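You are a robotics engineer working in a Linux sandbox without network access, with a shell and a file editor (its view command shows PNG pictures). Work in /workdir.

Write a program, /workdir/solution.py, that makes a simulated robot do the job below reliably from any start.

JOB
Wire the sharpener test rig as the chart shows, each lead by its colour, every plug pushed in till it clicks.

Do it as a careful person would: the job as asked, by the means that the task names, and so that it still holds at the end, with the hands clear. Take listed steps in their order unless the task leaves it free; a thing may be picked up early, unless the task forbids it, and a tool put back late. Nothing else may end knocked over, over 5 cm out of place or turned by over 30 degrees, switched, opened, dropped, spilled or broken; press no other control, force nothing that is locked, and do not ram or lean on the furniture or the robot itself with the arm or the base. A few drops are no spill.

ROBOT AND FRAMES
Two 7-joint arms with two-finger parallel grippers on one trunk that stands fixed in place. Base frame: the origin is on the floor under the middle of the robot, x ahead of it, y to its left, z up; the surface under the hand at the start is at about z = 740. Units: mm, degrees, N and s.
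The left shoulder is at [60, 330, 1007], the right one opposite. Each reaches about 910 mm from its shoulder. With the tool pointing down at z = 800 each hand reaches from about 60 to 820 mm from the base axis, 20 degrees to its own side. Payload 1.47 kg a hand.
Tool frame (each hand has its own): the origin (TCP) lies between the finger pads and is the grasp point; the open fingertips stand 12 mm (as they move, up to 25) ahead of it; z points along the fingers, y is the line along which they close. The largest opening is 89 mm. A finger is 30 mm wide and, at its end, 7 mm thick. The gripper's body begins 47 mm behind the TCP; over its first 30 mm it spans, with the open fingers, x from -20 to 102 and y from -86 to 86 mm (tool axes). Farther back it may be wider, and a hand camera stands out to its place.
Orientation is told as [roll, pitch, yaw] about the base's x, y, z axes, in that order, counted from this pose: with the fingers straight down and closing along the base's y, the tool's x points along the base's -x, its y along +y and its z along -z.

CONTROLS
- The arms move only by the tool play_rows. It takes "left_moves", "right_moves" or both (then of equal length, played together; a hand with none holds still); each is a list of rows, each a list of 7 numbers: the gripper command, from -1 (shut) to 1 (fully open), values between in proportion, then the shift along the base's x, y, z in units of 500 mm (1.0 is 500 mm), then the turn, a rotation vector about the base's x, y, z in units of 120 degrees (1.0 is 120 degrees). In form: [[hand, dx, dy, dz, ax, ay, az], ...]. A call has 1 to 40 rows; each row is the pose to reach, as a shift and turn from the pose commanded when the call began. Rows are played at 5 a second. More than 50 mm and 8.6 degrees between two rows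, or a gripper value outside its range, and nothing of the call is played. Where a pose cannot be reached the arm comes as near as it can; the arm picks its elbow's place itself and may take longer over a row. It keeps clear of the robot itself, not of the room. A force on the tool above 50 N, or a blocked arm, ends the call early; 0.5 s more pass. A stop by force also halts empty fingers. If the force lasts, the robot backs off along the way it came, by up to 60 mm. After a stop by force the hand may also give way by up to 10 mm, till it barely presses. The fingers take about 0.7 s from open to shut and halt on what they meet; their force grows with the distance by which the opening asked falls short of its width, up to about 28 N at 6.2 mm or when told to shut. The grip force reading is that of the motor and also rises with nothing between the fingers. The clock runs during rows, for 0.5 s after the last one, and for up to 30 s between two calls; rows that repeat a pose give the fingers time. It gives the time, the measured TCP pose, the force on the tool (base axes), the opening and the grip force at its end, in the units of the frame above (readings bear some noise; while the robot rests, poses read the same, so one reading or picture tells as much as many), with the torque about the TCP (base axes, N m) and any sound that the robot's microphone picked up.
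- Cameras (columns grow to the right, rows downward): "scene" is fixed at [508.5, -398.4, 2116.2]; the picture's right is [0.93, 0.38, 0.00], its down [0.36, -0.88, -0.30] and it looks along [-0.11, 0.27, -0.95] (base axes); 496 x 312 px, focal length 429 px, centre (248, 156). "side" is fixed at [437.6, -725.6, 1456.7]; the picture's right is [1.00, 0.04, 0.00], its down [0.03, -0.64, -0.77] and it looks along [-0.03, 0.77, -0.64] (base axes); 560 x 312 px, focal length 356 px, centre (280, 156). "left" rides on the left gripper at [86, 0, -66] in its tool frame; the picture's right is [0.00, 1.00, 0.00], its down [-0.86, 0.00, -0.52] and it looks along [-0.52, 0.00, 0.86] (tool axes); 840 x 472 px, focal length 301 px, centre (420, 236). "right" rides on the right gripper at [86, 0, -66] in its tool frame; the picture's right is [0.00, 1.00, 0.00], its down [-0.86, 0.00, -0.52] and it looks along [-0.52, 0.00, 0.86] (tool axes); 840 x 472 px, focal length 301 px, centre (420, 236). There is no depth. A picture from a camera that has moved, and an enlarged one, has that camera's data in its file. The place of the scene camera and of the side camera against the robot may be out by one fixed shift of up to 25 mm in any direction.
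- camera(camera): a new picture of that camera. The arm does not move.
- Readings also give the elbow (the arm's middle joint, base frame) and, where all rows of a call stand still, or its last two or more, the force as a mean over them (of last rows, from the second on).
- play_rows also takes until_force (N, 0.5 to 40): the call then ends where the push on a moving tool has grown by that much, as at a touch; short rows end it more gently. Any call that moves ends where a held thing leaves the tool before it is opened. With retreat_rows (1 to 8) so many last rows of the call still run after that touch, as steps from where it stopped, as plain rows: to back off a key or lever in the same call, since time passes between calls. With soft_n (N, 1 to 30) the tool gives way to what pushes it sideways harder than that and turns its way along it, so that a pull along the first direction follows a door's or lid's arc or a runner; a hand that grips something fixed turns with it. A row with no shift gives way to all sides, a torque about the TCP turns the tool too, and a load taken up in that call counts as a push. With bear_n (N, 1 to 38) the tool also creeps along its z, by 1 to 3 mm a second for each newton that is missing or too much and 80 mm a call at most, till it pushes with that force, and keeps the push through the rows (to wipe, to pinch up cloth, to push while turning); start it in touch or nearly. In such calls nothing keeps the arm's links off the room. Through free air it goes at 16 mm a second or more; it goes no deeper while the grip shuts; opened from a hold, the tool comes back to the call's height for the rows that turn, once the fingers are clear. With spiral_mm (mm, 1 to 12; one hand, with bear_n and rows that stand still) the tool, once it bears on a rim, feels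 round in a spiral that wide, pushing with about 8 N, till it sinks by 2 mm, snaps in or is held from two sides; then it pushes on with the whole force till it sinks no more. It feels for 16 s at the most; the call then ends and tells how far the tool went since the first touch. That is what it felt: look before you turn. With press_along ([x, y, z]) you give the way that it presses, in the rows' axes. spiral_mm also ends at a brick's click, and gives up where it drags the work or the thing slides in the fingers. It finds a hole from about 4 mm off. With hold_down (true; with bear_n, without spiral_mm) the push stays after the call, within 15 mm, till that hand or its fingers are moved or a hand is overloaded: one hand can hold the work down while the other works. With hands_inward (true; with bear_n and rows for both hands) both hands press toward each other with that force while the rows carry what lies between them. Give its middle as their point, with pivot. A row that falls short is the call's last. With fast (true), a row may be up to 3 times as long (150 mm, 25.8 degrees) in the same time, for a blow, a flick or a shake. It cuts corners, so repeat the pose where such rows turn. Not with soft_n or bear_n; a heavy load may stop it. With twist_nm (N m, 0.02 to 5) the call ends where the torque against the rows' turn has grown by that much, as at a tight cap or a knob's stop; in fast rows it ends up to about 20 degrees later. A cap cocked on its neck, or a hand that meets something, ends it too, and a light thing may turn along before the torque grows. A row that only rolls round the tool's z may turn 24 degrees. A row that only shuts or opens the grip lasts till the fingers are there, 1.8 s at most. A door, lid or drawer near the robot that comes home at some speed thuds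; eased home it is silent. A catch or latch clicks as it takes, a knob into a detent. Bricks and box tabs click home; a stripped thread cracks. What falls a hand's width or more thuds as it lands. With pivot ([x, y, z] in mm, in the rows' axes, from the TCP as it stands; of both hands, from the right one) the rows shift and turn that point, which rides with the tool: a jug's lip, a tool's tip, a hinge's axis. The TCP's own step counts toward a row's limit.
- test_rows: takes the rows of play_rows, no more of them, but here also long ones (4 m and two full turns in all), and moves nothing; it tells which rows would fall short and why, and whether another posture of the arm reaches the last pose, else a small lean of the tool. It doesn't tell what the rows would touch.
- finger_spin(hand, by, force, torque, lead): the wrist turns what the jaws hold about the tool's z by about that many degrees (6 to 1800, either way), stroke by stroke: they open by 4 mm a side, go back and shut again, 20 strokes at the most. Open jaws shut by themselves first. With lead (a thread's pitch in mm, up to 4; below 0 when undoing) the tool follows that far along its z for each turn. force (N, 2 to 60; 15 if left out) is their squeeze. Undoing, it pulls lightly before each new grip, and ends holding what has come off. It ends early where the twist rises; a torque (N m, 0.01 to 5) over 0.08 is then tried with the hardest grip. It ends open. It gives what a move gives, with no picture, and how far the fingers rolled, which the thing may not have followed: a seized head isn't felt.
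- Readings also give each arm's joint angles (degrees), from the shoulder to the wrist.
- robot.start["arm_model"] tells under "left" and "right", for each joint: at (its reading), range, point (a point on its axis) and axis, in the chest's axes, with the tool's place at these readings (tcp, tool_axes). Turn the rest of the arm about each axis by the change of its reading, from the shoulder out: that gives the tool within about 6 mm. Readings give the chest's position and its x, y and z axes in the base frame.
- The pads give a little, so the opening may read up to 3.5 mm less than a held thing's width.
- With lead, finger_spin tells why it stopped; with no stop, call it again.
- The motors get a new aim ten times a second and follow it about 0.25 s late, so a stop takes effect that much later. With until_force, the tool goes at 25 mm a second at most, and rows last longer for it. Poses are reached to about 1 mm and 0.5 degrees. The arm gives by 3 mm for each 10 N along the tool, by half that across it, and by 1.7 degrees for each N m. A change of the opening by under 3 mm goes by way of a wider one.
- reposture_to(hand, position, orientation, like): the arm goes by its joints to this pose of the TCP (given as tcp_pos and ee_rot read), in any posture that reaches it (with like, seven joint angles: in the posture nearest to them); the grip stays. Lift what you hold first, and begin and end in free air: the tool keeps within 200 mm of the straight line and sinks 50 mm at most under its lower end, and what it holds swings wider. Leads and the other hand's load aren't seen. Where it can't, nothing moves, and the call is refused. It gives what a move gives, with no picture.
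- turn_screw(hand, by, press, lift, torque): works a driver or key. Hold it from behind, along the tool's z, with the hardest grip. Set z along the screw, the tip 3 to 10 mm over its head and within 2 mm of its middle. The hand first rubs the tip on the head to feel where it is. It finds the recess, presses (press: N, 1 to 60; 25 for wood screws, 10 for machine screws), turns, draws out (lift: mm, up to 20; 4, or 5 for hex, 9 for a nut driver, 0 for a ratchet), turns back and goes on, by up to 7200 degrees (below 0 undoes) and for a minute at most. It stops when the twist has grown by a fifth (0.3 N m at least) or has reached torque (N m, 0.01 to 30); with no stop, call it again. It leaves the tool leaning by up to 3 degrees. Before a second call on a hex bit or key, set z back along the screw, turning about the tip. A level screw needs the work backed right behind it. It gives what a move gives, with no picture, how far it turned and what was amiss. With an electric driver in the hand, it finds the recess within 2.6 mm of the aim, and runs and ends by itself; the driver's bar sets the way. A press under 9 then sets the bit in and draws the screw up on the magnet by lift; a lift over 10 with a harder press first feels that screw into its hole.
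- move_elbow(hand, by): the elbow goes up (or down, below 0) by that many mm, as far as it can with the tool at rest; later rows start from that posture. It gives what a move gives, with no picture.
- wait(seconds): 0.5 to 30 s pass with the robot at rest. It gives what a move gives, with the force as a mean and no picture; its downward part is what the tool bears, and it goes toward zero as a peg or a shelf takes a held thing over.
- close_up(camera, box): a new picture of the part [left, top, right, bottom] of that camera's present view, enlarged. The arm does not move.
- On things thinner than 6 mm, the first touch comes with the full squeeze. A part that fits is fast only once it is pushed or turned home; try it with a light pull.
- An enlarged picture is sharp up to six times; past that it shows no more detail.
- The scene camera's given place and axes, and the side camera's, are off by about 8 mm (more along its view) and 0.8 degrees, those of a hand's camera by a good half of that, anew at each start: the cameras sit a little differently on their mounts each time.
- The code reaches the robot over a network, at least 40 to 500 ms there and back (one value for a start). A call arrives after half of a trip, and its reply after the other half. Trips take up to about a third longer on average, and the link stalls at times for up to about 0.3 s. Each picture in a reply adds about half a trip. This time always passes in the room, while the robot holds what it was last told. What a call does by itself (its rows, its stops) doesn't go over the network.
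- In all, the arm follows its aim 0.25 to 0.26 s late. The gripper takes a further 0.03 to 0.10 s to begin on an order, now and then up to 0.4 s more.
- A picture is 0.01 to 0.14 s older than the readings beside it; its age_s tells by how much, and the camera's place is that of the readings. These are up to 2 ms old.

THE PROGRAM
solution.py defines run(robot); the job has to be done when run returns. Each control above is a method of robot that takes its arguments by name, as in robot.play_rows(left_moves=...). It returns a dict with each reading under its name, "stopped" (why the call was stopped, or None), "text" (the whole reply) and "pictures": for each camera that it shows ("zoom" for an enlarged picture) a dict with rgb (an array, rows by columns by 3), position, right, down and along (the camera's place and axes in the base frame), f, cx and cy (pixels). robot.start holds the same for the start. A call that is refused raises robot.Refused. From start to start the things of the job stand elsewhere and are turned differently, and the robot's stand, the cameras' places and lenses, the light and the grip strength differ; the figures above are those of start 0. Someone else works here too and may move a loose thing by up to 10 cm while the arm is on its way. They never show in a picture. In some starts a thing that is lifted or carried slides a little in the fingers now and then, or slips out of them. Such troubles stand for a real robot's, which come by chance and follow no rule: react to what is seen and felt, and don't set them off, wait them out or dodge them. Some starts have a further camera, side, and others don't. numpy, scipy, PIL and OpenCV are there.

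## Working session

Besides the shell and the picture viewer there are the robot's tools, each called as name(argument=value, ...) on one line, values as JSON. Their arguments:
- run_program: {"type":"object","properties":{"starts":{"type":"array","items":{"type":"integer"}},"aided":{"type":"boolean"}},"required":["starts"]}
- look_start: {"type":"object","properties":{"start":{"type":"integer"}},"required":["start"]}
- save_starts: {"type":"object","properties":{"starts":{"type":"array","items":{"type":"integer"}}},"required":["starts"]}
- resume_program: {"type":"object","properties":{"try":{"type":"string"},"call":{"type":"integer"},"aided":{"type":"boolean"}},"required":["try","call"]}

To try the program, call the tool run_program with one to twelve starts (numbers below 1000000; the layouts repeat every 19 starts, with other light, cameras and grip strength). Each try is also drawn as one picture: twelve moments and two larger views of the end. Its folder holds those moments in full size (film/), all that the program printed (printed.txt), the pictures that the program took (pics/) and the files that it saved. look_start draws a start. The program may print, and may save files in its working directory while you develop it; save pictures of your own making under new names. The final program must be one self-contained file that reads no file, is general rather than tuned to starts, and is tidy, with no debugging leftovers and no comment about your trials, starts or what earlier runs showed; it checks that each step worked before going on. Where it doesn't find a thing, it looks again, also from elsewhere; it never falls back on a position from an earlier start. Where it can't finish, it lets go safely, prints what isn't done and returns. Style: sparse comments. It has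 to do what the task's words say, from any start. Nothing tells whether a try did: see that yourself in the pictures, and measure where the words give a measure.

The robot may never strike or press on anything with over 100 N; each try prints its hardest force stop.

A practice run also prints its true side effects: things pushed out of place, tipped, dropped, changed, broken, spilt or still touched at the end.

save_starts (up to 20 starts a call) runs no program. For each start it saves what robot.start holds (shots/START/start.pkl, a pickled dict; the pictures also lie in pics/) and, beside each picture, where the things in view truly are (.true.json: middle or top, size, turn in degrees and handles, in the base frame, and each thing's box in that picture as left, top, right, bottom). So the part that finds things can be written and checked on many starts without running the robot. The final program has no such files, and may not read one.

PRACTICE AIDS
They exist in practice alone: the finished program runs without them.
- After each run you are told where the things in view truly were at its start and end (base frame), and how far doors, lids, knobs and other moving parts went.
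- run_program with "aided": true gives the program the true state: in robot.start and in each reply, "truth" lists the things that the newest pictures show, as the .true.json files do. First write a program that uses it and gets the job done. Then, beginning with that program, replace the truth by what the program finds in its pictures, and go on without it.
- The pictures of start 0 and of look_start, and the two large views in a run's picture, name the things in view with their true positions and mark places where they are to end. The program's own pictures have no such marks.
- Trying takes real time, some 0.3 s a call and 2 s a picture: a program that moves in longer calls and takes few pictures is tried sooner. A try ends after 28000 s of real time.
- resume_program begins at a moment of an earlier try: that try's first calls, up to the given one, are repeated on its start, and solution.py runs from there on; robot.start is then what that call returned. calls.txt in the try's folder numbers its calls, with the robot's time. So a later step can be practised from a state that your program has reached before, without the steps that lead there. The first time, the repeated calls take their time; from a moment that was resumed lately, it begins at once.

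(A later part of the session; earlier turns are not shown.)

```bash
    sockets, mounts = pickle.load(open(f'cal{n}.pkl', 'rb'))
    job = Job(types.SimpleNamespace(start=start)); job.rig = Rig(sockets); job.chart = ('red', 'yellow', 'red', 'green', 'yellow', 'blue', 'green', 'blue')
    job.views = [View(start['pictures'][h], mounts[h]) for h in ('left', 'right')]
    for v in job.views: v.balance(job.bench_points)
    t = time.time(); print([plug_in_socket(job.views, job.rig, c, s) for s, c in enumerate(job.chart)], time.time() - t)
    for lay in (False, True):
        t = time.time(); moves = sorted(job.moves(lay), key=lambda m: m.cost); print(time.time() - t, len(moves))
        for m in [m for m in moves if (m.spot is not None) == lay][:14 if not lay else 4]: print('   ', _fmt(m))
    print(np.array(job.route(moves[0].grip, job.destination(moves[0]), 120)))
EOF
python3 t15.py
```

```text
/dev/vda        252G  1.7G   80G   2% /
[None, None, None, None, None, None, None, None] 0.25992727279663086
     found red [<[531.  -29.3 747.6] y21 p0.7>, <[ 571.3 -131.5  748.4] y22 p3.1>] [0.98, 0.97]
     found yellow [<[467.5 176.7 747.7] y13 p0.5>, <[490.7  69.2 747.6] y12 p1.0>] [0.98, 0.98]
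     found green [<[ 464.6 -277.3  748.1] y-26 p0.9>, <[ 415.4 -375.7  748.2] y-27 p-0.7>] [0.98, 0.98]
     found blue [<[418.6 -82.1 748.1] y10 p1.3>, <[ 438.6 -190.   748.1] y11 p1.6>] [0.99, 0.99]
2.64306640625 12
    Move(165 right s4 <[490.7  69.2 747.6] y12 p1.0> grip [480.4  66.9 769.4  14.   12.5] spot None)
    Move(201 left s1 <[467.5 176.7 747.7] y13 p0.5> grip [457.2 174.4 769.5  14.   12.6] spot None)
    Move(204 right s3 <[ 464.6 -277.3  748.1] y-26 p0.9> grip [ 455.2 -272.6  769.9   14.   -26.3] spot None)
    Move(213 left s4 <[490.7  69.2 747.6] y12 p1.0> grip [480.4  66.9 769.4  14.   12.5] spot None)
    Move(228 right s1 <[467.5 176.7 747.7] y13 p0.5> grip [457.2 174.4 769.5  14.   12.6] spot None)
    Move(244 right s7 <[ 438.6 -190.   748.1] y11 p1.6> grip [ 428.2 -192.   769.9   14.    10.9] spot None)
    Move(268 left s0 <[531.  -29.3 747.6] y21 p0.7> grip [521.1 -33.2 769.4  14.   21.4] spot None)
    Move(335 left s3 <[ 464.6 -277.3  748.1] y-26 p0.9> grip [ 455.2 -272.6  769.9   14.   -26.3] spot None)
    Move(366 right s0 <[531.  -29.3 747.6] y21 p0.7> grip [521.1 -33.2 769.4  14.   21.4] spot None)
    Move(404 right s6 <[ 415.4 -375.7  748.2] y-27 p-0.7> grip [ 406.  -370.9  770.1   14.   -27. ] spot None)
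    Move(1348 right s5 <[418.6 -82.1 748.1] y10 p1.3> grip [408.2 -83.9 769.9  14.   10.2] spot None)
    Move(1458 left s5 <[418.6 -82.1 748.1] y10 p1.3> grip [408.2 -83.9 769.9  14.   10.2] spot None)
     found red [<[531.  -29.3 747.6] y21 p0.7>, <[ 571.3 -131.5  748.4] y22 p3.1>] [0.98, 0.97]
     found yellow [<[467.5 176.7 747.7] y13 p0.5>, <[490.7  69.2 747.6] y12 p1.0>] [0.98, 0.98]
     found green [<[ 464.6 -277.3  748.1] y-26 p0.9>, <[ 415.4 -375.7  748.2] y-27 p-0.7>] [0.98, 0.98]
     found blue [<[418.6 -82.1 748.1] y10 p1.3>, <[ 438.6 -190.   748.1] y11 p1.6>] [0.99, 0.99]
10.877174615859985 454
    Move(600 right s4 <[490.7  69.2 747.6] y12 p1.0> grip [490.7  69.2 766.4   0.   12.5] spot <[453.   37.4 747.4] y0 p0.0>)
    Move(600 right s3 <[ 464.6 -277.3  748.1] y-26 p0.9> grip [ 464.6 -277.3  766.4    0.   -26.3] spot <[ 408.1 -139.6  747.4] y0 p0.0>)
    Move(600 right s3 <[ 464.6 -277.3  748.1] y-26 p0.9> grip [ 464.6 -277.3  766.4    0.   153.7] spot <[ 408.1 -139.6  747.4] y0 p0.0>)
    Move(600 right s6 <[ 415.4 -375.7  748.2] y-27 p-0.7> grip [ 415.4 -375.7  766.4    0.   153. ] spot <[ 453.1 -295.6  747.4] y0 p0.0>)
[[480.4  66.9 832.4  14.   12.5]
 [454.1 -80.8 832.4  14.    0. ]
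 [505.5 -80.8 832.4  14.    0. ]
 [505.5 -80.8 807.2  14.    0. ]]
[None, None, None, None, None, None, None, None] 0.24590802192687988
     found red [<[605.9 266.6 746.7] y8 p0.9>, <[621.1 157.8 746.7] y8 p1.1>] [0.99, 0.99]
     found yellow [<[594.2 310.8 746.5] y17 p0.7>, <[626.9 205.7 746.3] y17 p1.3>] [0.98, 0.98]
     found green [<[543.  -81.9 746.9] y-8 p0.9>, <[ 527.8 -190.7  746.2] y-8 p-0.0>] [0.99, 0.98]
     found blue [<[522.4 169.5 747.5] y9 p0.7>, <[539.9  61.5 746.9] y10 p1.3>] [0.98, 0.99]
3.067626476287842 11
    Move(187 left s4 <[626.9 205.7 746.3] y17 p1.3> grip [616.8 202.6 768.1  14.   17. ] spot None)
    Move(206 right s7 <[539.9  61.5 746.9] y10 p1.3> grip [529.5  59.7 768.7  14.    9.6] spot None)
    Move(243 left s1 <[594.2 310.8 746.5] y17 p0.7> grip [584.1 307.7 768.3  14.   16.8] spot None)
    Move(263 left s3 <[543.  -81.9 746.9] y-8 p0.9> grip [532.6 -80.3 768.7  14.   -8.4] spot None)
    Move(296 left s0 <[605.9 266.6 746.7] y8 p0.9> grip [595.4 265.1 768.5  14.    8.4] spot None)
    Move(371 left s7 <[539.9  61.5 746.9] y10 p1.3> grip [529.5  59.7 768.7  14.    9.6] spot None)
    Move(410 left s2 <[621.1 157.8 746.7] y8 p1.1> grip [610.6 156.2 768.5  14.    8.4] spot None)
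    Move(416 right s6 <[ 527.8 -190.7  746.2] y-8 p-0.0> grip [ 517.3 -189.2  768.1   14.    -8.2] spot None)
    Move(491 left s6 <[ 527.8 -190.7  746.2] y-8 p-0.0> grip [ 517.3 -189.2  768.1   14.    -8.2] spot None)
    Move(1702 right s5 <[522.4 169.5 747.5] y9 p0.7> grip [512.  167.9 769.3  14.    8.6] spot None)
    Move(1718 left s5 <[522.4 169.5 747.5] y9 p0.7> grip [512.  167.9 769.3  14.    8.6] spot None)
     found red [<[605.9 266.6 746.7] y8 p0.9>, <[621.1 157.8 746.7] y8 p1.1>] [0.99, 0.99]
     found yellow [<[594.2 310.8 746.5] y17 p0.7>, <[626.9 205.7 746.3] y17 p1.3>] [0.98, 0.98]
     found green [<[543.  -81.9 746.9] y-8 p0.9>, <[ 527.8 -190.7  746.2] y-8 p-0.0>] [0.99, 0.98]
     found blue [<[522.4 169.5 747.5] y9 p0.7>, <[539.9  61.5 746.9] y10 p1.3>] [0.98, 0.99]
13.018091201782227 478
    Move(600 right s3 <[543.  -81.9 746.9] y-8 p0.9> grip [543.  -81.9 765.2   0.   -8.4] spot <[554.2  15.1 746.2] y0 p0.0>)
    Move(600 right s3 <[543.  -81.9 746.9] y-8 p0.9> grip [543.  -81.9 765.2   0.  171.6] spot <[554.2  15.1 746.2] y0 p0.0>)
    Move(600 right s6 <[ 527.8 -190.7  746.2] y-8 p-0.0> grip [ 527.8 -190.7  765.2    0.    -8.2] spot <[554.2 -98.9 746.2] y0 p0.0>)
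    Move(600 right s6 <[ 527.8 -190.7  746.2] y-8 p-0.0> grip [ 527.8 -190.7  765.2    0.   171.8] spot <[554.2 -98.9 746.2] y0 p0.0>)
[[590.1 202.6 831.2  14.   17. ]
 [555.1 119.1 831.2  14.    0. ]
 [606.6 119.1 831.2  14.    0. ]
 [606.6 119.1 806.   14.    0. ]]
[None, None, None, None, None, None, None, None] 0.23406171798706055
     found red [<[450.8 219.5 746.9] y-0 p0.9>, <[450.1 109.5 746.8] y-0 p0.7>] [0.99, 0.99]
     found yellow [<[354.  384.8 746.5] y26 p0.5>, <[402.1 286.  746.5] y27 p0.9>] [0.99, 0.99]
     found green [<[ 382.2 -107.   746.6] y-29 p0.0>] [0.99]
     found blue [<[326.4 134.7 746.6] y20 p0.0>, <[363.5  31.4 746.6] y19 p-0.0>] [0.97, 0.99]
2.401920795440674 13
    Move(214 right s7 <[363.5  31.4 746.6] y19 p-0.0> grip [353.5  27.9 768.5  14.   19.3] spot None)
    Move(222 left s4 <[402.1 286.  746.5] y27 p0.9> grip [392.7 281.2 768.3  14.   26.8] spot None)
    Move(264 right s4 <[402.1 286.  746.5] y27 p0.9> grip [392.7 281.2 768.3  14.   26.8] spot None)
    Move(288 left s0 <[450.8 219.5 746.9] y-0 p0.9> grip [440.2 219.6 768.7  14.   -0.3] spot None)
    Move(305 left s7 <[363.5  31.4 746.6] y19 p-0.0> grip [353.5  27.9 768.5  14.   19.3] spot None)
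    Move(382 left s2 <[450.1 109.5 746.8] y-0 p0.7> grip [439.5 109.5 768.6  14.   -0. ] spot None)
    Move(400 right s6 <[ 382.2 -107.   746.6] y-29 p0.0> grip [ 373.  -101.9  768.5   14.   -28.6] spot None)
    Move(422 right s2 <[450.1 109.5 746.8] y-0 p0.7> grip [439.5 109.5 768.6  14.   -0. ] spot None)
    Move(428 left s1 <[354.  384.8 746.5] y26 p0.5> grip [344.6 380.1 768.3  14.   26.5] spot None)
    Move(430 left s6 <[ 382.2 -107.   746.6] y-29 p0.0> grip [ 373.  -101.9  768.5   14.   -28.6] spot None)
    Move(447 right s1 <[354.  384.8 746.5] y26 p0.5> grip [344.6 380.1 768.3  14.   26.5] spot None)
    Move(1659 right s5 <[326.4 134.7 746.6] y20 p0.0> grip [316.5 131.1 768.5  14.   19.5] spot None)
    Move(1704 left s5 <[326.4 134.7 746.6] y20 p0.0> grip [316.5 131.1 768.5  14.   19.5] spot None)
     found red [<[450.8 219.5 746.9] y-0 p0.9>, <[450.1 109.5 746.8] y-0 p0.7>] [0.99, 0.99]
     found yellow [<[354.  384.8 746.5] y26 p0.5>, <[402.1 286.  746.5] y27 p0.9>] [0.99, 0.99]
     found green [<[ 382.2 -107.   746.6] y-29 p0.0>] [0.99]
     found blue [<[326.4 134.7 746.6] y20 p0.0>, <[363.5  31.4 746.6] y19 p-0.0>] [0.97, 0.99]
8.136421918869019 260
    Move(600 right s2 <[450.1 109.5 746.8] y-0 p0.7> grip [450.1 109.5 765.6   0.   -0. ] spot <[403.9 182.1 746.6] y-0 p0.0>)
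    Move(600 right s6 <[ 382.2 -107.   746.6] y-29 p0.0> grip [ 382.2 -107.   765.6    0.   -28.6] spot <[ 403.4 -102.9  746.6] y-0 p0.0>)
    Move(600 right s6 <[ 382.2 -107.   746.6] y-29 p0.0> grip [ 382.2 -107.   765.6    0.   151.4] spot <[ 403.4 -102.9  746.6] y-0 p0.0>)
    Move(600 right s7 <[363.5  31.4 746.6] y19 p-0.0> grip [363.5  31.4 765.6   0.   19.3] spot <[ 403.3 -156.9  746.6] y-0 p0.0>)
[[ 353.5   27.9  831.6   14.    19.3]
 [ 404.2 -209.9  831.6   14.    -0.1]
 [ 455.6 -210.   831.6   14.    -0.1]
 [ 455.6 -210.   806.5   14.    -0.1]]
```

run_program(starts=[2,0,16])

```text
start 2: the program ran to its end; ended at 1630 s after 864 calls; force stops 0; side effects: none; picture: runs/011_start2/film.png
truly, at the start (base frame, mm): red lead middle [331.0, 50.0, 743.0]; red plug middle [429.0, 123.0, 747.0], turned -80.0 degrees; red plug middle [448.0, 15.0, 747.0], turned -80.0 degrees; yellow lead middle [324.0, 241.0, 743.0]; yellow plug middle [412.0, 325.0, 747.0], turned -73.0 degrees; yellow plug middle [444.0, 220.0, 747.0], turned -73.0 degrees; green lead middle [360.0, -286.0, 743.0]; green plug middle [473.0, -240.0, 747.0], turned -95.0 degrees; green plug middle [464.0, -350.0, 747.0], turned -95.0 degrees; blue lead middle [361.0, -138.0, 743.0]; blue plug middle [465.0, -74.0, 747.0], turned -85.0 degrees; blue plug middle [474.0, -183.0, 747.0], turned -85.0 degrees
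truly, at the end (base frame, mm): red lead middle [413.0, 153.0, 765.0]; red plug middle [520.0, 190.0, 785.0], turned -90.0 degrees; red plug middle [520.0, 130.0, 785.0], turned -90.0 degrees; yellow lead middle [372.0, 147.0, 754.0]; yellow plug middle [421.0, 82.0, 748.0], turned -142.0 degrees; yellow plug middle [461.0, 147.0, 747.0], turned -30.0 degrees; green lead middle [418.0, -50.0, 765.0]; green plug middle [520.0, 30.0, 785.0], turned -90.0 degrees; green plug middle [520.0, -135.0, 785.0], turned -90.0 degrees; blue lead middle [357.0, -178.0, 763.0]; blue plug middle [320.0, -90.0, 747.0], turned -57.0 degrees; blue plug middle [520.0, -195.0, 785.0], turned -90.0 degrees
 Move(620 right s5 <[ 327.6 -113.4  745.6] y19 p0.5> grip [ 358.8 -102.8  765.6    0.   198.7] spot <[ 323.4 -109.5  746.6] y0 p0.0>)
       Move(624 right s5 <[ 327.6 -113.4  745.6] y19 p0.5> grip [ 358.8 -102.8  765.6    0.    18.7] spot <[ 323.4 -109.5  746.6] y0 p0.0>)
       Move(639 right s5 <[ 327.6 -113.4  745.6] y19 p0.5> grip [ 294.8 -125.6  765.6    0.   204.7] spot <[ 323.4 -109.5  746.6] y0 p0.0>)
1574s #835 approach [Move(620 right s4 <[404.4  92.8 748.8] y-58 p-2.2> grip [421.8  64.8 765.6   0.  -58. ] spot <[404.4  76.5 746.6] y0 p0.0>)] -> True | at [ 422.1   65.2 1000.    -0.2  -57.9] w 19.8 F [ 0.   0.2 -0.1]
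1580s #840 take_hold  -> True | at [423.2  63.1 765.7  -0.  -56.4] w 6.4 F [-0.4 -0.6 -0.3]
1584s #841 carry  -> True | at [437.5  76.9 778.5   0.2  -0.1] w 6.4 F [ 0.3 -1.4 -0.1]
1588s #844 set_down  -> True | at [436.9  76.2 999.3   0.1  -0.2] w 19.9 F [ 0.1 -0.4 -0.3]
     found yellow [<[457.1 138.2 746. ] y62 p-2.5>, <[410.8  93.3 750.7] y-52 p-3.7>] [0.85, 0.76]
     found blue [<[ 327.8 -113.3  747.2] y19 p0.2>] [0.99]
     found yellow [<[456.7 137.7 746.9] y63 p-0.7>, <[413.9  90.9 748.6] y-48 p-0.2>] [0.86, 0.77]
     found blue [<[ 327.6 -113.3  746.3] y19 p0.7>] [0.99]
--- 1603s #853 home [0, 2, 3, 6, 7] out {0: 0.1, 2: 0.4, 3: 1.6, 6: 1.5, 7: 1.3} 4 views
       Move(610 left s5 <[ 327.6 -113.3  746.3] y19 p0.7> grip [ 294.9 -125.6  765.6    0.    24.7] spot <[ 323.4 -109.5  746.6] y0 p0.0>)
       Move(610 left s5 <[ 327.6 -113.3  746.3] y19 p0.7> grip [ 294.9 -125.6  765.6    0.   204.7] spot <[ 323.4 -109.5  746.6] y0 p0.0>)
       Move(620 left s5 <[ 327.6 -113.3  746.3] y19 p0.7> grip [ 358.9 -102.7  765.6    0.    18.7] spot <[ 323.4 -109.5  746.6] y0 p0.0>)
       Move(620 left s5 <[ 327.6 -113.3  746.3] y19 p0.7> grip [ 358.9 -102.7  765.6    0.   198.7] spot <[ 323.4 -109.5  746.6] y0 p0.0>)
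1617s #855 approach [Move(610 left s5 <[ 327.6 -113.3  746.3] y19 p0.7> grip [ 294.9 -125.6  765.6    0.    24.7] spot <[ 323.4 -109.5  746.6] y0 p0.0>)] -> True | at [ 294.7 -125.5 1000.     0.1   24.5] w 19.9 F [ 0.1 -0.2 -0.4]
1623s #860 take_hold  -> True | at [ 295.  -124.5  765.2   -0.1   24.6] w 6.5 F [ 0.  -0.1  0.6]
1626s #861 carry  -> True | at [ 288.7 -110.9  781.3    0.3    6. ] w 6.5 F [-0.7  0.7  0.2]
1630s #864 set_down  -> True | at [ 288.1 -109.7  999.1   -0.2    6. ] w 20.2 F [-0.2 -0.4 -0.3]
Not done, too many attempts failed. Sockets without a plug clicked home, counted from the left: 2, 5, 6
real 2588

start 0: the program ran to its end; ended at 478 s after 282 calls; force stops 0; side effects: none; picture: runs/011_start0/film.png
truly, at the start (base frame, mm): red lead middle [366.0, -48.0, 743.0]; red plug middle [464.0, 25.0, 747.0], turned -80.0 degrees; red plug middle [484.0, -83.0, 747.0], turned -80.0 degrees; yellow lead middle [331.0, 145.0, 743.0]; yellow plug middle [386.0, 254.0, 747.0], turned -54.0 degrees; yellow plug middle [451.0, 165.0, 747.0], turned -54.0 degrees; green lead middle [311.0, -200.0, 744.0]; green plug middle [435.0, -206.0, 747.0], turned -115.0 degrees; green plug middle [380.0, -299.0, 747.0], turned -120.0 degrees; blue lead middle [317.0, -124.0, 746.0]; blue plug middle [399.0, -34.0, 747.0], turned -68.0 degrees; blue plug middle [439.0, -136.0, 747.0], turned -70.0 degrees
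truly, at the end (base frame, mm): red lead middle [460.0, 158.0, 780.0]; red plug middle [519.0, 290.0, 785.0], turned -90.0 degrees; red plug middle [520.0, 130.0, 785.0], turned -89.0 degrees; yellow lead middle [428.0, 79.0, 765.0]; yellow plug middle [520.0, 190.0, 785.0], turned -90.0 degrees; yellow plug middle [520.0, -30.0, 785.0], turned -90.0 degrees; green lead middle [458.0, -50.0, 781.0]; green plug middle [520.0, 30.0, 785.0], turned -91.0 degrees; green plug middle [520.0, -195.0, 785.0], turned -91.0 degrees; blue lead middle [419.0, -220.0, 768.0]; blue plug middle [520.0, -135.0, 785.0], turned -90.0 degrees; blue plug middle [520.0, -310.0, 785.0], turned -90.0 degrees
61.  769.1  14.  -19.4] spot None)] -> True | at [466.8 260.6 999.3  14.  -19.2] w 19.2 F [ 1.1 -0.7  1.1]
425s #250 take_hold  -> True | at [467.8 260.1 768.5  14.  -19.9] w 14.0 F [ 0.9  0.5 -0.3]
428s #251 carry  -> True | at [456.3 289.9 807.2  14.1  -0.1] w 14.0 F [-0.9 -1.   0. ]
428s #252 held_plug  -> None | at [456.3 289.9 807.2  14.1  -0.1] w 14.0 F [-0.9 -1.   0. ]
428s #252 enter  -> None | at [456.3 289.9 807.2  14.1  -0.1] w 14.0 F [-0.9 -1.   0. ]
        #254 play_rows {'stopped': "stopped in row 4 (left hand): the force on the tool changed by as much as was asked; the commanded pose now lies on the row's line, as far along as the tool got"}
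437s #256 set_down  -> False | at [ 394.   290.9 1000.6   14.     0.1] w 19.6 F [-0.3  1.1  0.1]
     found red [<[432.  262.5 747.1] y-5 p0.4>] [0.9]
--- 442s #260 home [1, 2, 3, 4, 5, 6, 7] out {1: -0.1, 2: -0.2, 3: 0.4, 4: 1.0, 5: 0.8, 6: 0.8, 7: 0.8} 2 views
       Move(345 left s0 <[432.  262.5 747.1] y-5 p0.4> grip [421.5 263.3 769.   14.   -4.5] spot None)
       Move(470 right s0 <[432.  262.5 747.1] y-5 p0.4> grip [421.5 263.3 769.   14.   -4.5] spot None)
445s #262 approach [Move(345 left s0 <[432.  262.5 747.1] y-5 p0.4> grip [421.5 263.3 769.   14.   -4.5] spot None)] -> True | at [ 421.2  263.4 1000.    13.9   -4.3] w 19.6 F [-0.5 -0.2 -0.1]
452s #267 take_hold  -> True | at [424.9 262.8 768.4  14.   -5.6] w 13.7 F [ 0.1 -0.3  0. ]
454s #268 carry  -> True | at [456.5 290.6 808.4  14.1  -0.1] w 13.7 F [ 0.7 -1.6 -0.2]
454s #269 held_plug  -> <[465.2 290.4 784.8] y-0 p4.1> | at [456.5 290.6 808.4  14.1  -0.1] w 13.7 F [ 0.7 -1.6 -0.2]
        #270 play_rows {'stopped': "stopped in row 13 (left hand): the force on the tool changed by as much as was asked; the commanded pose now lies on the row's line, as far along as the tool got"}
461s #272 held_plug  -> <[467.9 290.2 783.2] y-0 p3.6> | at [459.  290.8 807.1  12.9  -0.1] w 13.7 F [ 0.4 -0.5  0. ]
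465s #273 enter  -> [501.4 290.9 806.2  13.   -0.1] | at [482.  290.2 806.   13.2  -0. ] w 13.7 F [ 0.4 -1.1  0. ]
        #275 play_rows {'stopped': "stopped in row 5 (left hand): the force on the tool changed by as much as was asked; the commanded pose now lies on the row's line, as far along as the tool got", 'heard': 'snap'}
470s #276 push_home  -> True | at [504.8 290.  805.3  12.8  -0. ] w 13.7 F [ 1.2 -3.2 -3.2]
--- 478s #282 home [0, 1, 2, 3, 4, 5, 6, 7] out {0: 0.6, 1: -0.4, 2: -0.3, 3: 0.6, 4: 0.9, 5: 0.9, 6: 0.5, 7: 0.4} 2 views
real 939

start 16: the program ran to its end; ended at 625 s after 318 calls; force stops 0; side effects: none; picture: runs/011_start16/film.png
truly, at the start (base frame, mm): red lead middle [515.0, 199.0, 743.0]; red plug middle [616.0, 269.0, 747.0], turned -82.0 degrees; red plug middle [631.0, 160.0, 747.0], turned -82.0 degrees; yellow lead middle [515.0, 233.0, 744.0]; yellow plug middle [604.0, 315.0, 747.0], turned -73.0 degrees; yellow plug middle [636.0, 210.0, 747.0], turned -73.0 degrees; green lead middle [437.0, -121.0, 743.0]; green plug middle [553.0, -82.0, 747.0], turned -98.0 degrees; green plug middle [538.0, -191.0, 747.0], turned -98.0 degrees; blue lead middle [434.0, 101.0, 743.0]; blue plug middle [533.0, 172.0, 747.0], turned -81.0 degrees; blue plug middle [550.0, 64.0, 747.0], turned -81.0 degrees
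truly, at the end (base frame, mm): red lead middle [569.0, 347.0, 765.0]; red plug middle [670.0, 440.0, 785.0], turned -90.0 degrees; red plug middle [670.0, 280.0, 785.0], turned -90.0 degrees; yellow lead middle [578.0, 239.0, 767.0]; yellow plug middle [670.0, 340.0, 785.0], turned -90.0 degrees; yellow plug middle [670.0, 120.0, 785.0], turned -90.0 degrees; green lead middle [578.0, 65.0, 768.0]; green plug middle [669.0, 180.0, 785.0], turned -90.0 degrees; green plug middle [670.0, -45.0, 785.0], turned -90.0 degrees; blue lead middle [569.0, -72.0, 766.0]; blue plug middle [670.0, 15.0, 785.0], turned -89.0 degrees; blue plug middle [670.0, -160.0, 785.0], turned -90.0 degrees
views
       Move(246 left s2 <[469.7 246.5 746.3] y-15 p0.4> grip [459.5 249.2 768.1  14.  -14.9] spot None)
557s #281 approach [Move(246 left s2 <[469.7 246.5 746.3] y-15 p0.4> grip [459.5 249.2 768.1  14.  -14.9] spot None)] -> True | at [ 460.   249.6 1000.6   14.   -14.9] w 19.9 F [-0.9 -0.4  1. ]
        #285 play_rows {'stopped': "stopped in row 5 (left hand): the force on the tool changed by as much as was asked; the commanded pose now lies on the row's line, as far along as the tool got"}
564s #286 take_hold  -> True | at [461.5 250.3 768.2  13.8 -14.7] w 13.5 F [ 0.5  0.3 -0.3]
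568s #287 carry  -> True | at [609.5 280.5 808.6  14.2  -0.2] w 13.5 F [-0.2  0.  -0.1]
568s #288 held_plug  -> <[622.1 279.6 784.9] y-0 p2.4> | at [609.5 280.5 808.6  14.2  -0.2] w 13.5 F [-0.2  0.  -0.1]
        #289 play_rows {'stopped': "stopped in row 10 (left hand): the force on the tool changed by as much as was asked; the commanded pose now lies on the row's line, as far along as the tool got"}
573s #291 held_plug  -> <[618.9 278.9 782. ] y-0 p1.3> | at [606.5 280.1 806.   13.2  -0.2] w 13.5 F [-0.1 -0.1 -0.2]
577s #292 enter  -> [647.6 280.4 806.8  13.   -0. ] | at [626.  280.3 807.   13.   -0. ] w 13.5 F [-0.5 -2.1 -1. ]
        #293 play_rows {'heard': 'snap'}
581s #294 push_home  -> True | at [650.5 280.3 806.6  13.1  -0.3] w 13.5 F [ 4.8 -3.7 -3.2]
     found red [<[528.7 397.9 746.5] y34 p-1.1>] [0.95]
--- 592s #300 home [1, 2, 3, 4, 5, 6, 7] out {1: 0.6, 2: 0.7, 3: 2.0, 4: 1.7, 5: 1.8, 6: 1.7, 7: 1.9} 2 views
       Move(92 left s0 <[528.7 397.9 746.5] y34 p-1.1> grip [519.9 392.1 768.5  14.   33.6] spot None)
596s #302 approach [Move(92 left s0 <[528.7 397.9 746.5] y34 p-1.1> grip [519.9 392.1 768.5  14.   33.6] spot None)] -> True | at [519.3 392.  999.7  14.   33.6] w 19.6 F [ 0.3  0.1 -0.8]
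603s #307 take_hold  -> True | at [521.  392.2 768.2  14.   32.7] w 13.5 F [-0.2  0.2  0.5]
606s #308 carry  -> True | at [605.3 439.7 802.2  14.1  -0.3] w 14.2 F [-0.7 -0.5 -0.6]
606s #309 held_plug  -> <[616.7 439.5 779.7] y-0 p0.8> | at [605.3 439.7 802.2  14.1  -0.3] w 14.2 F [-0.7 -0.5 -0.6]
611s #310 enter  -> [648.9 439.8 806.4  13.3  -0. ] | at [631.2 440.  807.3  12.9  -0. ] w 13.5 F [-3.7 -0.8 -1.5]
        #311 play_rows {'heard': 'snap'}
614s #312 push_home  -> True | at [649.6 440.2 806.6  13.2   0.1] w 13.5 F [ 8.7  0.  -5.9]
--- 624s #318 home [0, 1, 2, 3, 4, 5, 6, 7] out {0: 1.1, 1: 0.6, 2: 0.7, 3: 2.1, 4: 1.3, 5: 1.6, 6: 1.3, 7: 1.6} 2 views
real 983
```

```bash
cd /workdir; ls; ls runs; cat build.sh; wc -l src/*.py; cat src/a_vision.py
```

```text
__pycache__
base.py
build.sh
cal0.pkl
cal1.pkl
cal16.pkl
cal18.pkl
devrec.py
exp1.py
exp2.py
exp3.py
exp4.py
exp5.py
exp6.py
exp7.py
exp8.py
kin.py
mont.py
pics
runs
shots
solution.py
src
src_old
start0
t1.py
t10.py
t11.py
t12.py
t13.py
t14.py
t15.py
t2.py
t3.py
t4.py
t5.py
t6.py
t7.py
t8.py
t9.py
v
002_start16
003_start0
004_start0
005_start0
006_start0
007_start0
008_start1
008_start16
008_start18
009_start0
010_start0
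011_start0
011_start16
011_start2
#!/bin/sh
cd /workdir
if [ "$1" = final ]; then cat src/a_vision.py src/b_motion.py src/c_job.py > solution.py; else cat src/a_vision.py src/b_motion.py src/c_job.py devrec.py > solution.py; fi
python3 -m py_compile solution.py
  432 src/a_vision.py
  173 src/b_motion.py
  370 src/c_job.py
  975 total
"""Wires the sharpener test rig as its chart shows.

The hand cameras are calibrated on the sockets and read the chart. Then each plug in turn is found,
gripped from above, measured in the fingers and pushed into its socket till it clicks.
Units are mm, degrees and N. A hand pose is [x, y, z, tilt, yaw]; tilt leans the fingers forward.
"""
from collections import Counter
from dataclasses import dataclass
from functools import cache, cached_property
from operator import itemgetter

import cv2
import numpy as np
from scipy.optimize import least_squares
from scipy.spatial.transform import Rotation

first = itemgetter(0)

UP = np.array([0.0, 0.0, 1.0])
BENCH_Z = 740
SOCKETS, SOCKET_HEIGHT = 8, 45

# Hue and saturation of the leads, white-balanced on the bench.
COLOURS = {'red': (3, 0.64), 'yellow': (49, 0.67), 'green': (130, 0.48), 'blue': (221, 0.54)}

# A plug's profile as (station, radius), counted from the middle of its body towards the pin.
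BODY = ((-15.1, 6.0), (-14.1, 7.0), (14.1, 7.0), (15.1, 6.2))
RELIEF = ((-25, 2.85), (-15, 4.2))
CABLE_STUB = ((-41, 2.0), (-25, 2.0))
PLUG_RADIUS, SHOULDER, PIN_TIP, TAIL = 7, 15, 45, -25
CABLE_LENGTH = 340

# The hand camera in tool axes.
CAMERA_PLACE = np.array([86.0, 0.0, -66.0])
CAMERA_AXES = np.array([[0, 1, 0], [-0.856, 0, -0.517], [-0.517, 0, 0.856]]).T

# The gripper's corners in tool axes at the working opening, and the tallest instrument.
GRIPPER = np.array([(x, side * y, z) for side in (1, -1) for x, y, z in (
    (-15, 19, 25), (15, 19, 25), (-15, 47, -36), (-20, 64, -47), (20, 64, -47), (20, 64, -110), (104, 25, -47),
    (104, 25, -100), (-54, 0, -78), (-48, 27, -78), (-27, 48, -78))], float)
BOX_HEIGHT = 150
FINGER_REACH, OPENING, TILT = 25, 20, 14
CARRY_HEIGHT, TRAVEL_Z = 92, 1000


class Trouble(Exception):
    """The job cannot go on."""


def heading(yaw):
    return np.array([np.cos(np.radians(yaw)), np.sin(np.radians(yaw)), 0.0])


def wrap(angle):
    return (angle + 180) % 360 - 180


def turn(vector):
    return cv2.Rodrigues(np.radians(np.asarray(vector, float)))[0]


def grid(*axes):
    return np.stack(np.meshgrid(*axes, indexing='ij'), -1).astype(float)


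def lookup(image, pixels):
    flat = pixels.reshape(-1, pixels.shape[-2], 2).astype(np.float32)
    found = cv2.remap(image, flat[..., 0], flat[..., 1], cv2.INTER_LINEAR)
    return found.reshape(pixels.shape[:-1] + image.shape[2:])


def peak(scores):
    """The best score and its place (row, column), to a fraction of a cell."""
    place = np.array(np.unravel_index(scores.argmax(), scores.shape), float)
    row, column = place.astype(int)
    for axis, (line, i) in enumerate(((scores[:, column], row), (scores[row], column))):
        if 0 < i < len(line) - 1:
            place[axis] += 0.5 * (line[i - 1] - line[i + 1]) / (line[i - 1] - 2 * line[i] + line[i + 1] - 1e-9)
    return float(scores.max()), place


class View:
    """A picture with its camera, corrected by the mount's error (shift and turn in the camera's axes)."""

    def __init__(self, picture, mount=np.zeros(6), white=None):
        axes = np.column_stack([picture[key] for key in ('right', 'down', 'along')])
        self.eye = np.asarray(picture['position']) + axes @ mount[:3]
        self.axes = axes @ turn(mount[3:])
        self.f, self.middle = picture['f'], np.array([picture['cx'], picture['cy']]) - 0.5
        self.rgb, self.white = picture['rgb'], white

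    def project(self, points):
        local = (points - self.eye) @ self.axes
        return self.middle + self.f * local[..., :2] / np.maximum(local[..., 2:], 1.0)

    def scale(self, point):
        """Pixels to the mm."""
        return self.f / max((point - self.eye) @ self.axes[:, 2], 1.0)

    def shows(self, points):
        pixels = self.project(points)
        return ((pixels >= 1) & (pixels <= np.array(self.rgb.shape[1::-1]) - 2)).all(-1)

    def sample(self, image, points):
        return lookup(image, self.project(points))

    def balance(self, bench_points):
        seen = self.sample(self.rgb, bench_points)[self.shows(bench_points)].astype(float)
        if len(seen) > 20:
            self.white = np.median(seen[seen.sum(1) > 0.6 * np.percentile(seen.sum(1), 80)], 0)

    @cached_property
    def grey(self):
        r, g, b = cv2.split(self.rgb)
        return np.minimum(np.minimum(r, g), b).astype(np.float32)

    @cached_property
    def tints(self):
        """For each colour, how much of it each pixel holds (about 0 to 1)."""
        r, g, b = cv2.split(cv2.GaussianBlur((self.rgb / self.white).astype(np.float32), (0, 0), 0.6))
        chroma, hue = cv2.cartToPolar(r - (g + b) / 2, 0.866 * (g - b), angleInDegrees=True)
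        saturation = chroma / (np.maximum(np.maximum(r, g), b) + 0.3)
        return {name: np.clip(saturation / full, 0, 1.2) * np.clip((24 - abs(wrap(hue - own))) / 10, 0, 1)
                for name, (own, full) in COLOURS.items()}


class Rig:
    """The sockets from left to right. Rig coordinates: gap to the front panels, leftward, height over the bench."""

    def __init__(self, sockets):
        self.sockets = np.array(sockets)
        middle = self.sockets.mean(0)
        slope = np.polyfit(self.sockets[:, 1], self.sockets[:, 0], 1)[0]
        self.yaw = -np.degrees(np.arctan(slope))
        self.inward, self.left = heading(self.yaw), heading(self.yaw + 90)
        self.origin = middle - SOCKET_HEIGHT * UP
        self.axes = np.array([-self.inward, self.left, UP])
        self.bench = self.origin[2]
        self.across = self.local(self.sockets)[:, 1]

    def at(self, coordinates):
        return self.origin + np.asarray(coordinates, float) @ self.axes

    def local(self, points):
        return (points - self.origin) @ self.axes.T

    def seated(self, socket, out=0):
        return Plug(self.at([SHOULDER + out, self.across[socket], SOCKET_HEIGHT]), self.yaw)


@cache
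def ring_shapes(cell):
    steps = np.arange(-13, 13.1, cell)
    radius = np.hypot(*np.meshgrid(steps, steps)).astype(np.float32)
    ring, collar, hole = (np.clip((edge - radius) / max(cell, 0.8) + 0.5, 0, 1) for edge in (10, 5, 3.2))
    return ring - 0.5 * collar - 0.7 * hole, -0.4 * ring - 0.6 * hole


def ring_scores(image, cell):
    """How well a socket (a light or a dark ring round a hole) explains each patch of a head-on picture."""
    return np.maximum(*(cv2.matchTemplate(image, shape, cv2.TM_CCOEFF_NORMED) for shape in ring_shapes(cell)))


def find_sockets(views):
    """Sweeps an upright plane over the bench for a straight row of rings; rough places, or None."""
    xs, ys = np.arange(400, 840, 2.0), np.arange(-600, 700, 1.0)
    scores = np.zeros((len(xs), len(ys)), np.float32)
    for view in views:
        lens = np.array([[view.f, 0, view.middle[0]], [0, view.f, view.middle[1]], [0, 0, 1]]) @ view.axes.T
        for row, x in zip(scores, xs):
            corner = np.array([x, ys[0], BENCH_Z + SOCKET_HEIGHT - 13])
            plane = lens @ np.column_stack([[0, 1, 0], UP, corner - view.eye])
            strip = cv2.warpPerspective(view.grey, plane, (len(ys), 27), flags=cv2.INTER_LINEAR | cv2.WARP_INVERSE_MAP)
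            row[13:-13] = np.maximum(row[13:-13], ring_scores(strip, 1.0)[0])
    rows, columns = np.nonzero((scores > 0.62) & (scores == cv2.dilate(scores, np.ones((17, 41)))))
    rings, worth = np.column_stack([xs[rows], ys[columns]]), scores[rows, columns] ** 4
    best, best_worth = None, 0
    for slope in np.arange(-0.2, 0.21, 0.01):
        offsets = rings[:, 0] - slope * rings[:, 1]
        for offset in offsets:
            fit = worth * np.clip(1 - ((offsets - offset) / 25) ** 2, 0, 1)
            chosen = np.argsort(-fit)[:SOCKETS]
            if np.count_nonzero(fit) >= SOCKETS and fit[chosen].sum() > best_worth:
                best, best_worth = rings[chosen], fit[chosen].sum()
    if best is None:
        return None
    return np.column_stack([best[np.argsort(-best[:, 1])], np.full(SOCKETS, BENCH_Z + SOCKET_HEIGHT)])


def sight_socket(view, rig, socket, reach):
    """The pixel at which a socket shows near its expected place, or None."""
    cell = 0.5
    steps = np.arange(-reach - 13, reach + 13.1, cell)
    patch = rig.sockets[socket] + grid([0], steps, steps)[0] @ rig.axes
    if not view.shows(patch[2 * reach:-2 * reach, 2 * reach:-2 * reach]).all():
        return None
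    score, place = peak(ring_scores(view.sample(view.grey, patch), cell))
    if score < 0.8 or abs(place * cell - reach).max() > reach - 1:
        return None
    return view.project(rig.sockets[socket] + np.r_[0, place * cell - reach] @ rig.axes)


def calibrate(shots, sockets):
    """Adjusts the sockets and both camera mounts to (hand, picture) shots; None if they do not agree."""
    rig, mounts = Rig(sockets), {'left': np.zeros(6), 'right': np.zeros(6)}

    def unpack(x):
        return {'left': x[:6], 'right': x[6:12]}, x[12:].reshape(-1, 3)

    def errors(x):
        trial, places = unpack(x)
        pixels = np.array([View(picture, trial[hand]).project(places) for hand, picture in shots])
        local = Rig(places).local(places)
        return np.concatenate([(pixels[seen] - sighted[seen]).ravel() / 0.25, x[:12] / np.tile([6] * 3 + [0.6] * 3, 2),
                               local[:, 0] / 0.3, (local[:, 2] - SOCKET_HEIGHT) / 0.3, (places - sockets).ravel() / 30])

    for reach in (22, 8, 4):
        sighted = np.full((len(shots), SOCKETS, 2), np.nan)
        for i, (hand, picture) in enumerate(shots):
            view = View(picture, mounts[hand])
            for socket in range(SOCKETS):
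                pixel = sight_socket(view, rig, socket, reach)
                sighted[i, socket] = np.nan if pixel is None else pixel
        seen = np.isfinite(sighted[..., 0])
        result = least_squares(errors, np.r_[mounts['left'], mounts['right'], rig.sockets.ravel()], loss='soft_l1')
        mounts, places = unpack(result.x)
        rig = Rig(places)
    doubt = np.sqrt(np.diag(np.linalg.inv(result.jac.T @ result.jac)))
    if seen.sum(0).min() < 2 or doubt.max() > 1.0 or np.median(abs(result.fun[:2 * seen.sum()])) > 2:
        return None
    return rig, mounts


def read_chart(view, rig):
    """The colour for each socket, from left to right: scans across the chart's lines for their order."""
    across, heights = np.arange(400, -400, -1.0), np.arange(30, 230, 2.0)
    votes = Counter()
    for slope in np.arange(-0.3, 0.31, 0.04):
        points = grid([-270], across, heights)[0].transpose(1, 0, 2)
        points[..., 2] += slope * across
        pixels = view.project(rig.at(points))
        tints = np.array([lookup(view.tints[name], pixels) for name in COLOURS])
        paper = lookup(view.grey, pixels)
        paper = paper > 0.7 * np.percentile(paper, 97)
        for row, white in zip(tints.transpose(1, 0, 2), paper):
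            edges = np.flatnonzero(np.diff(np.r_[False, row.max(0) > 0.25, False])).reshape(-1, 2)
            order = tuple(list(COLOURS)[row[:, a:b].sum(1).argmax()] for a, b in edges
                          if 2 <= b - a <= 11 and white[max(a - 7, 0):a].any() and white[b:b + 7].any())
            if sorted(order) == sorted(2 * list(COLOURS)):
                votes[order] += 1
    ranked = votes.most_common(2) + [(None, 0)] * 2
    return ranked[0][0] if ranked[0][1] >= max(6, 4 * ranked[1][1]) else None


@dataclass
class Plug:
    centre: np.ndarray
    yaw: float
    pitch: float = 0.0

    @cached_property
    def axes(self):
        """Rows: towards the pin, leftward, upward."""
        return (turn([0, 0, self.yaw]) @ turn([0, -self.pitch, 0])).T

    def station(self, along):
        return self.centre + np.multiply.outer(along, self.axes[0])

    def place(self, points):
        return self.centre + points @ self.axes

    def moved(self, step):
        return Plug(self.place(step[:3]), wrap(self.yaw + step[3]), self.pitch + step[4])

    def outline(self, view, profile):
        """The corners of a part's silhouette, in the plug's own axes."""
        angles = np.linspace(0, 2 * np.pi, 48, endpoint=False)
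        rims = np.vstack([np.column_stack([np.full(48, along), radius * np.cos(angles), radius * np.sin(angles)])
                          for along, radius in profile])
        return rims[cv2.convexHull(view.project(self.place(rims)).astype(np.float32), returnPoints=False)[:, 0]]

    def paint(self, view, image, value, profiles, corner=(0, 0), margin=0):
        for profile in profiles:
            grown = [(along + margin * np.sign(along - np.mean(profile, 0)[0]), r + margin) for along, r in profile]
            polygon = view.project(self.place(self.outline(view, grown))) - corner
            cv2.fillConvexPoly(image, np.round(polygon * 16).astype(np.int32), value, cv2.LINE_8, 4)
        return image


def match_plug(view, tint, plug, slack):
    """How like a plug the picture is within `slack` mm of this one, and the plug shifted to the best place."""
    scale, middle = view.scale(plug.centre), view.project(plug.centre)
    half, pad = round(36 * scale), max(round(slack * scale), 1)
    size = 2 * half + 1
    shape = plug.paint(view, np.zeros((size, size), np.float32), 1.0, (BODY, RELIEF, CABLE_STUB), middle - half, -0.4)
    shape = cv2.GaussianBlur(shape, (0, 0), 0.8)
    steps = np.arange(-half - pad, half + pad + 1)
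    patch = lookup(tint, middle + grid(steps, steps)[..., ::-1])
    score, place = peak(cv2.matchTemplate(patch, shape, cv2.TM_CCOEFF_NORMED))
    ray = view.axes @ np.r_[(middle + place[::-1] - pad - view.middle) / view.f, 1]
    return score, Plug(view.eye + ray * (plug.centre[2] - view.eye[2]) / ray[2], plug.yaw, plug.pitch)


def plug_edges(view, tint, plug, reach):
    """Points on the plug's outline (own axes), with the picture's edge beside each and the outline's normal."""
    points, normals = [], []
    for profile in (BODY, RELIEF):
        corners = plug.outline(view, profile)
        corners = np.vstack([corners, corners[:1]])
        pixels = view.project(plug.place(corners))
        run = np.r_[0, np.cumsum(np.linalg.norm(np.diff(pixels, axis=0), axis=1))]
        marks = np.arange(0, run[-1], view.scale(plug.centre))
        part = np.column_stack([np.interp(marks, run, column) for column in corners.T])
        pixels = view.project(plug.place(part))
        normal = (np.roll(pixels, -1, 0) - np.roll(pixels, 1, 0))[:, ::-1] * [1, -1]
        normal *= np.sign(((pixels - pixels.mean(0)) * normal).sum(1, keepdims=True))
        points.append(part)
        normals.append(normal / np.maximum(np.linalg.norm(normal, axis=1, keepdims=True), 1e-6))
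    points, normals = np.vstack(points), np.vstack(normals)
    pixels = view.project(plug.place(points))
    offsets = np.linspace(-1, 1, 41) * max(reach * view.scale(plug.centre), 3)
    across = lookup(tint, pixels[:, None] + offsets[:, None] * normals[:, None])
    inside, outside = across[:, :8].mean(1), across[:, -8:].mean(1)
    clear = (inside > 0.55) & (outside < 0.45) & (inside - outside > 0.35) & view.shows(plug.place(points))
    covered = np.clip((across - outside[:, None]) / np.maximum(inside - outside, 0.1)[:, None], 0, 1).mean(1)
    edges = pixels + normals * (offsets[0] * (1 - 2 * covered))[:, None]
    return points[clear], edges[clear], normals[clear]


def fit_plug(views, colour, plug, doubt, reaches=(4, 3, 2)):
    """Fits the outline; `doubt` is that of [along, leftward, upward, yaw, pitch]. Also gives the share that fits."""
    def errors(step):
        trial = plug.moved(step)
        off = [((view.project(trial.place(points)) - edges) * normals).sum(1) / (0.4 + 0.15 * view.scale(plug.centre))
               for view, (points, edges, normals) in zip(views, found)]
        return np.concatenate(off + [step / doubt])

    step = np.zeros(5)
    for reach in reaches:
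        found = [plug_edges(view, view.tints[colour], plug.moved(step), reach) for view in views]
        result = least_squares(errors, step, loss='soft_l1')
        step = result.x
    return plug.moved(step), np.count_nonzero(abs(result.fun[:-5]) < 2) / (100 * len(views))


def spot_plugs(view, rig, colour, seated):
    """What looks like a plug on the bench in one view; the `seated` plugs are left out."""
    tint = view.tints[colour].copy()
    for plug in seated:
        plug.paint(view, tint, 0.0, (BODY, RELIEF), margin=2)
    points = rig.at(grid(np.arange(6, 380, 1.5), np.arange(-520, 650, 1.5), [PLUG_RADIUS])[:, :, 0])
    thick = cv2.blur(np.minimum(view.sample(tint, points), 0.8) / 0.8, (8, 8))
    thick = cv2.GaussianBlur(thick, (0, 0), 3)
    rows, columns = np.nonzero((thick > 0.45) & (thick == cv2.dilate(thick, np.ones((11, 11)))))
    for i in np.argsort(-thick[rows, columns])[:6]:
        seed = points[rows[i], columns[i]]
        score, plug = max((match_plug(view, tint, Plug(seed, yaw), 9) for yaw in range(-180, 180, 15)), key=first)
        if score > 0.6 and view.shows(plug.station(np.array([-40, 30]))).all():
            yield plug


def likeness(views, colour, plug, slack=1):
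    scores = [match_plug(view, view.tints[colour], plug, slack)[0] for view in showing(views, plug)]
    return np.mean(scores) if scores else 0


def showing(views, plug):
    return [view for view in views if view.shows(plug.station(np.array([-35, 20]))).all()]


def find_plugs(views, rig, colour, seated):
    """The loose plugs of a colour, from left to right."""
    found = []
    for view in views:
        for plug in spot_plugs(view, rig, colour, seated):
            if any(score > 0.9 and np.linalg.norm(plug.centre - other.centre) < 10 for score, other in found):
                continue
            ray = (view.eye - plug.centre) / (view.eye - plug.centre)[2]
            lift = max(range(0, 36, 4), key=lambda z: likeness(views, colour, Plug(plug.centre + z * ray, plug.yaw), 2)
                       - 0.002 * z)
            plug = Plug(plug.centre + lift * ray, plug.yaw)
            seen = showing(views, plug)
            if seen:
                doubt = np.array([6, 6, 2, 12, 3] if len(seen) > 1 else [6, 6, 0.1, 12, 0.1])
                plug = fit_plug(seen, colour, plug, doubt, (4, 3))[0]
                found.append((likeness(seen, colour, plug), plug))
    plugs = []
    for score, plug in sorted(found, key=first, reverse=True):
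        if score > 0.75 and all(np.linalg.norm(plug.centre - other.centre) > 12 for other in plugs + seated):
            plugs.append(plug)
    return sorted(plugs[:2 - len(seated)], key=lambda plug: -plug.centre @ rig.left)


def plug_in_socket(views, rig, colour, socket):
    """The plug that sticks in a socket, however deep, or None."""
    matches = [match_plug(view, view.tints[colour], rig.seated(socket, 12), 16) for view in views]
    matches = [(score, plug) for score, plug in matches
               if score > 0.7 and abs(rig.local(plug.centre)[1] - rig.across[socket]) < 4]
    if not matches:
        return None
    plug = rig.seated(socket, rig.local(max(matches, key=first)[1].centre)[0] - SHOULDER)
    return fit_plug(views, colour, plug, np.array([4, 0.3, 0.3, 1, 1]), (3, 3))[0]


def occupied(views, rig, places, colour, raised, behind=None):
    """Whether a lead lies at each place; a `raised` one may hang over it. The plug `behind` hides what is low."""
    heights = np.arange(2, 50 if raised else 13, 5)
    points = places[..., None, :] + np.multiply.outer(heights, UP)
    evidence = np.full(points.shape[:-1], np.nan)
    for view in views:
        ground = view.eye + (points - view.eye) * (view.eye[2] - rig.bench) / (view.eye[2] - points[..., 2:])
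        seen = view.shows(points) & (rig.local(ground)[..., 0] > 0)
        if behind is not None:
            cover = behind.paint(view, np.zeros_like(view.grey), 1.0, (BODY, RELIEF, CABLE_STUB), margin=1.5)
            seen &= (view.sample(cover, points) < 0.1) | (heights > 14)
        evidence = np.fmin(evidence, np.where(seen, view.sample(view.tints[colour], points), np.nan))
    return (evidence > 0.3).any(-1)


def trace_cable(views, rig, colour, plug):
    """Places on the bench and directions along the cable behind a plug, 10 mm apart."""
    point, yaw = plug.station(TAIL), plug.yaw
    point[2] = rig.bench + 4
    for _ in range(16):
        yaws = yaw + np.arange(-24, 25, 3)
        rays = point - np.array([heading(angle) for angle in yaws])[:, None] * np.arange(4, 19, 2.0)[:, None]
        scores = np.mean([view.sample(view.tints[colour], rays).mean(1) for view in showing(views, plug)], 0)
        if scores.max() < 0.3:
            return
        yaw = yaws[scores.argmax()]
        point = point - 10 * heading(yaw)
        yield point, yaw
```

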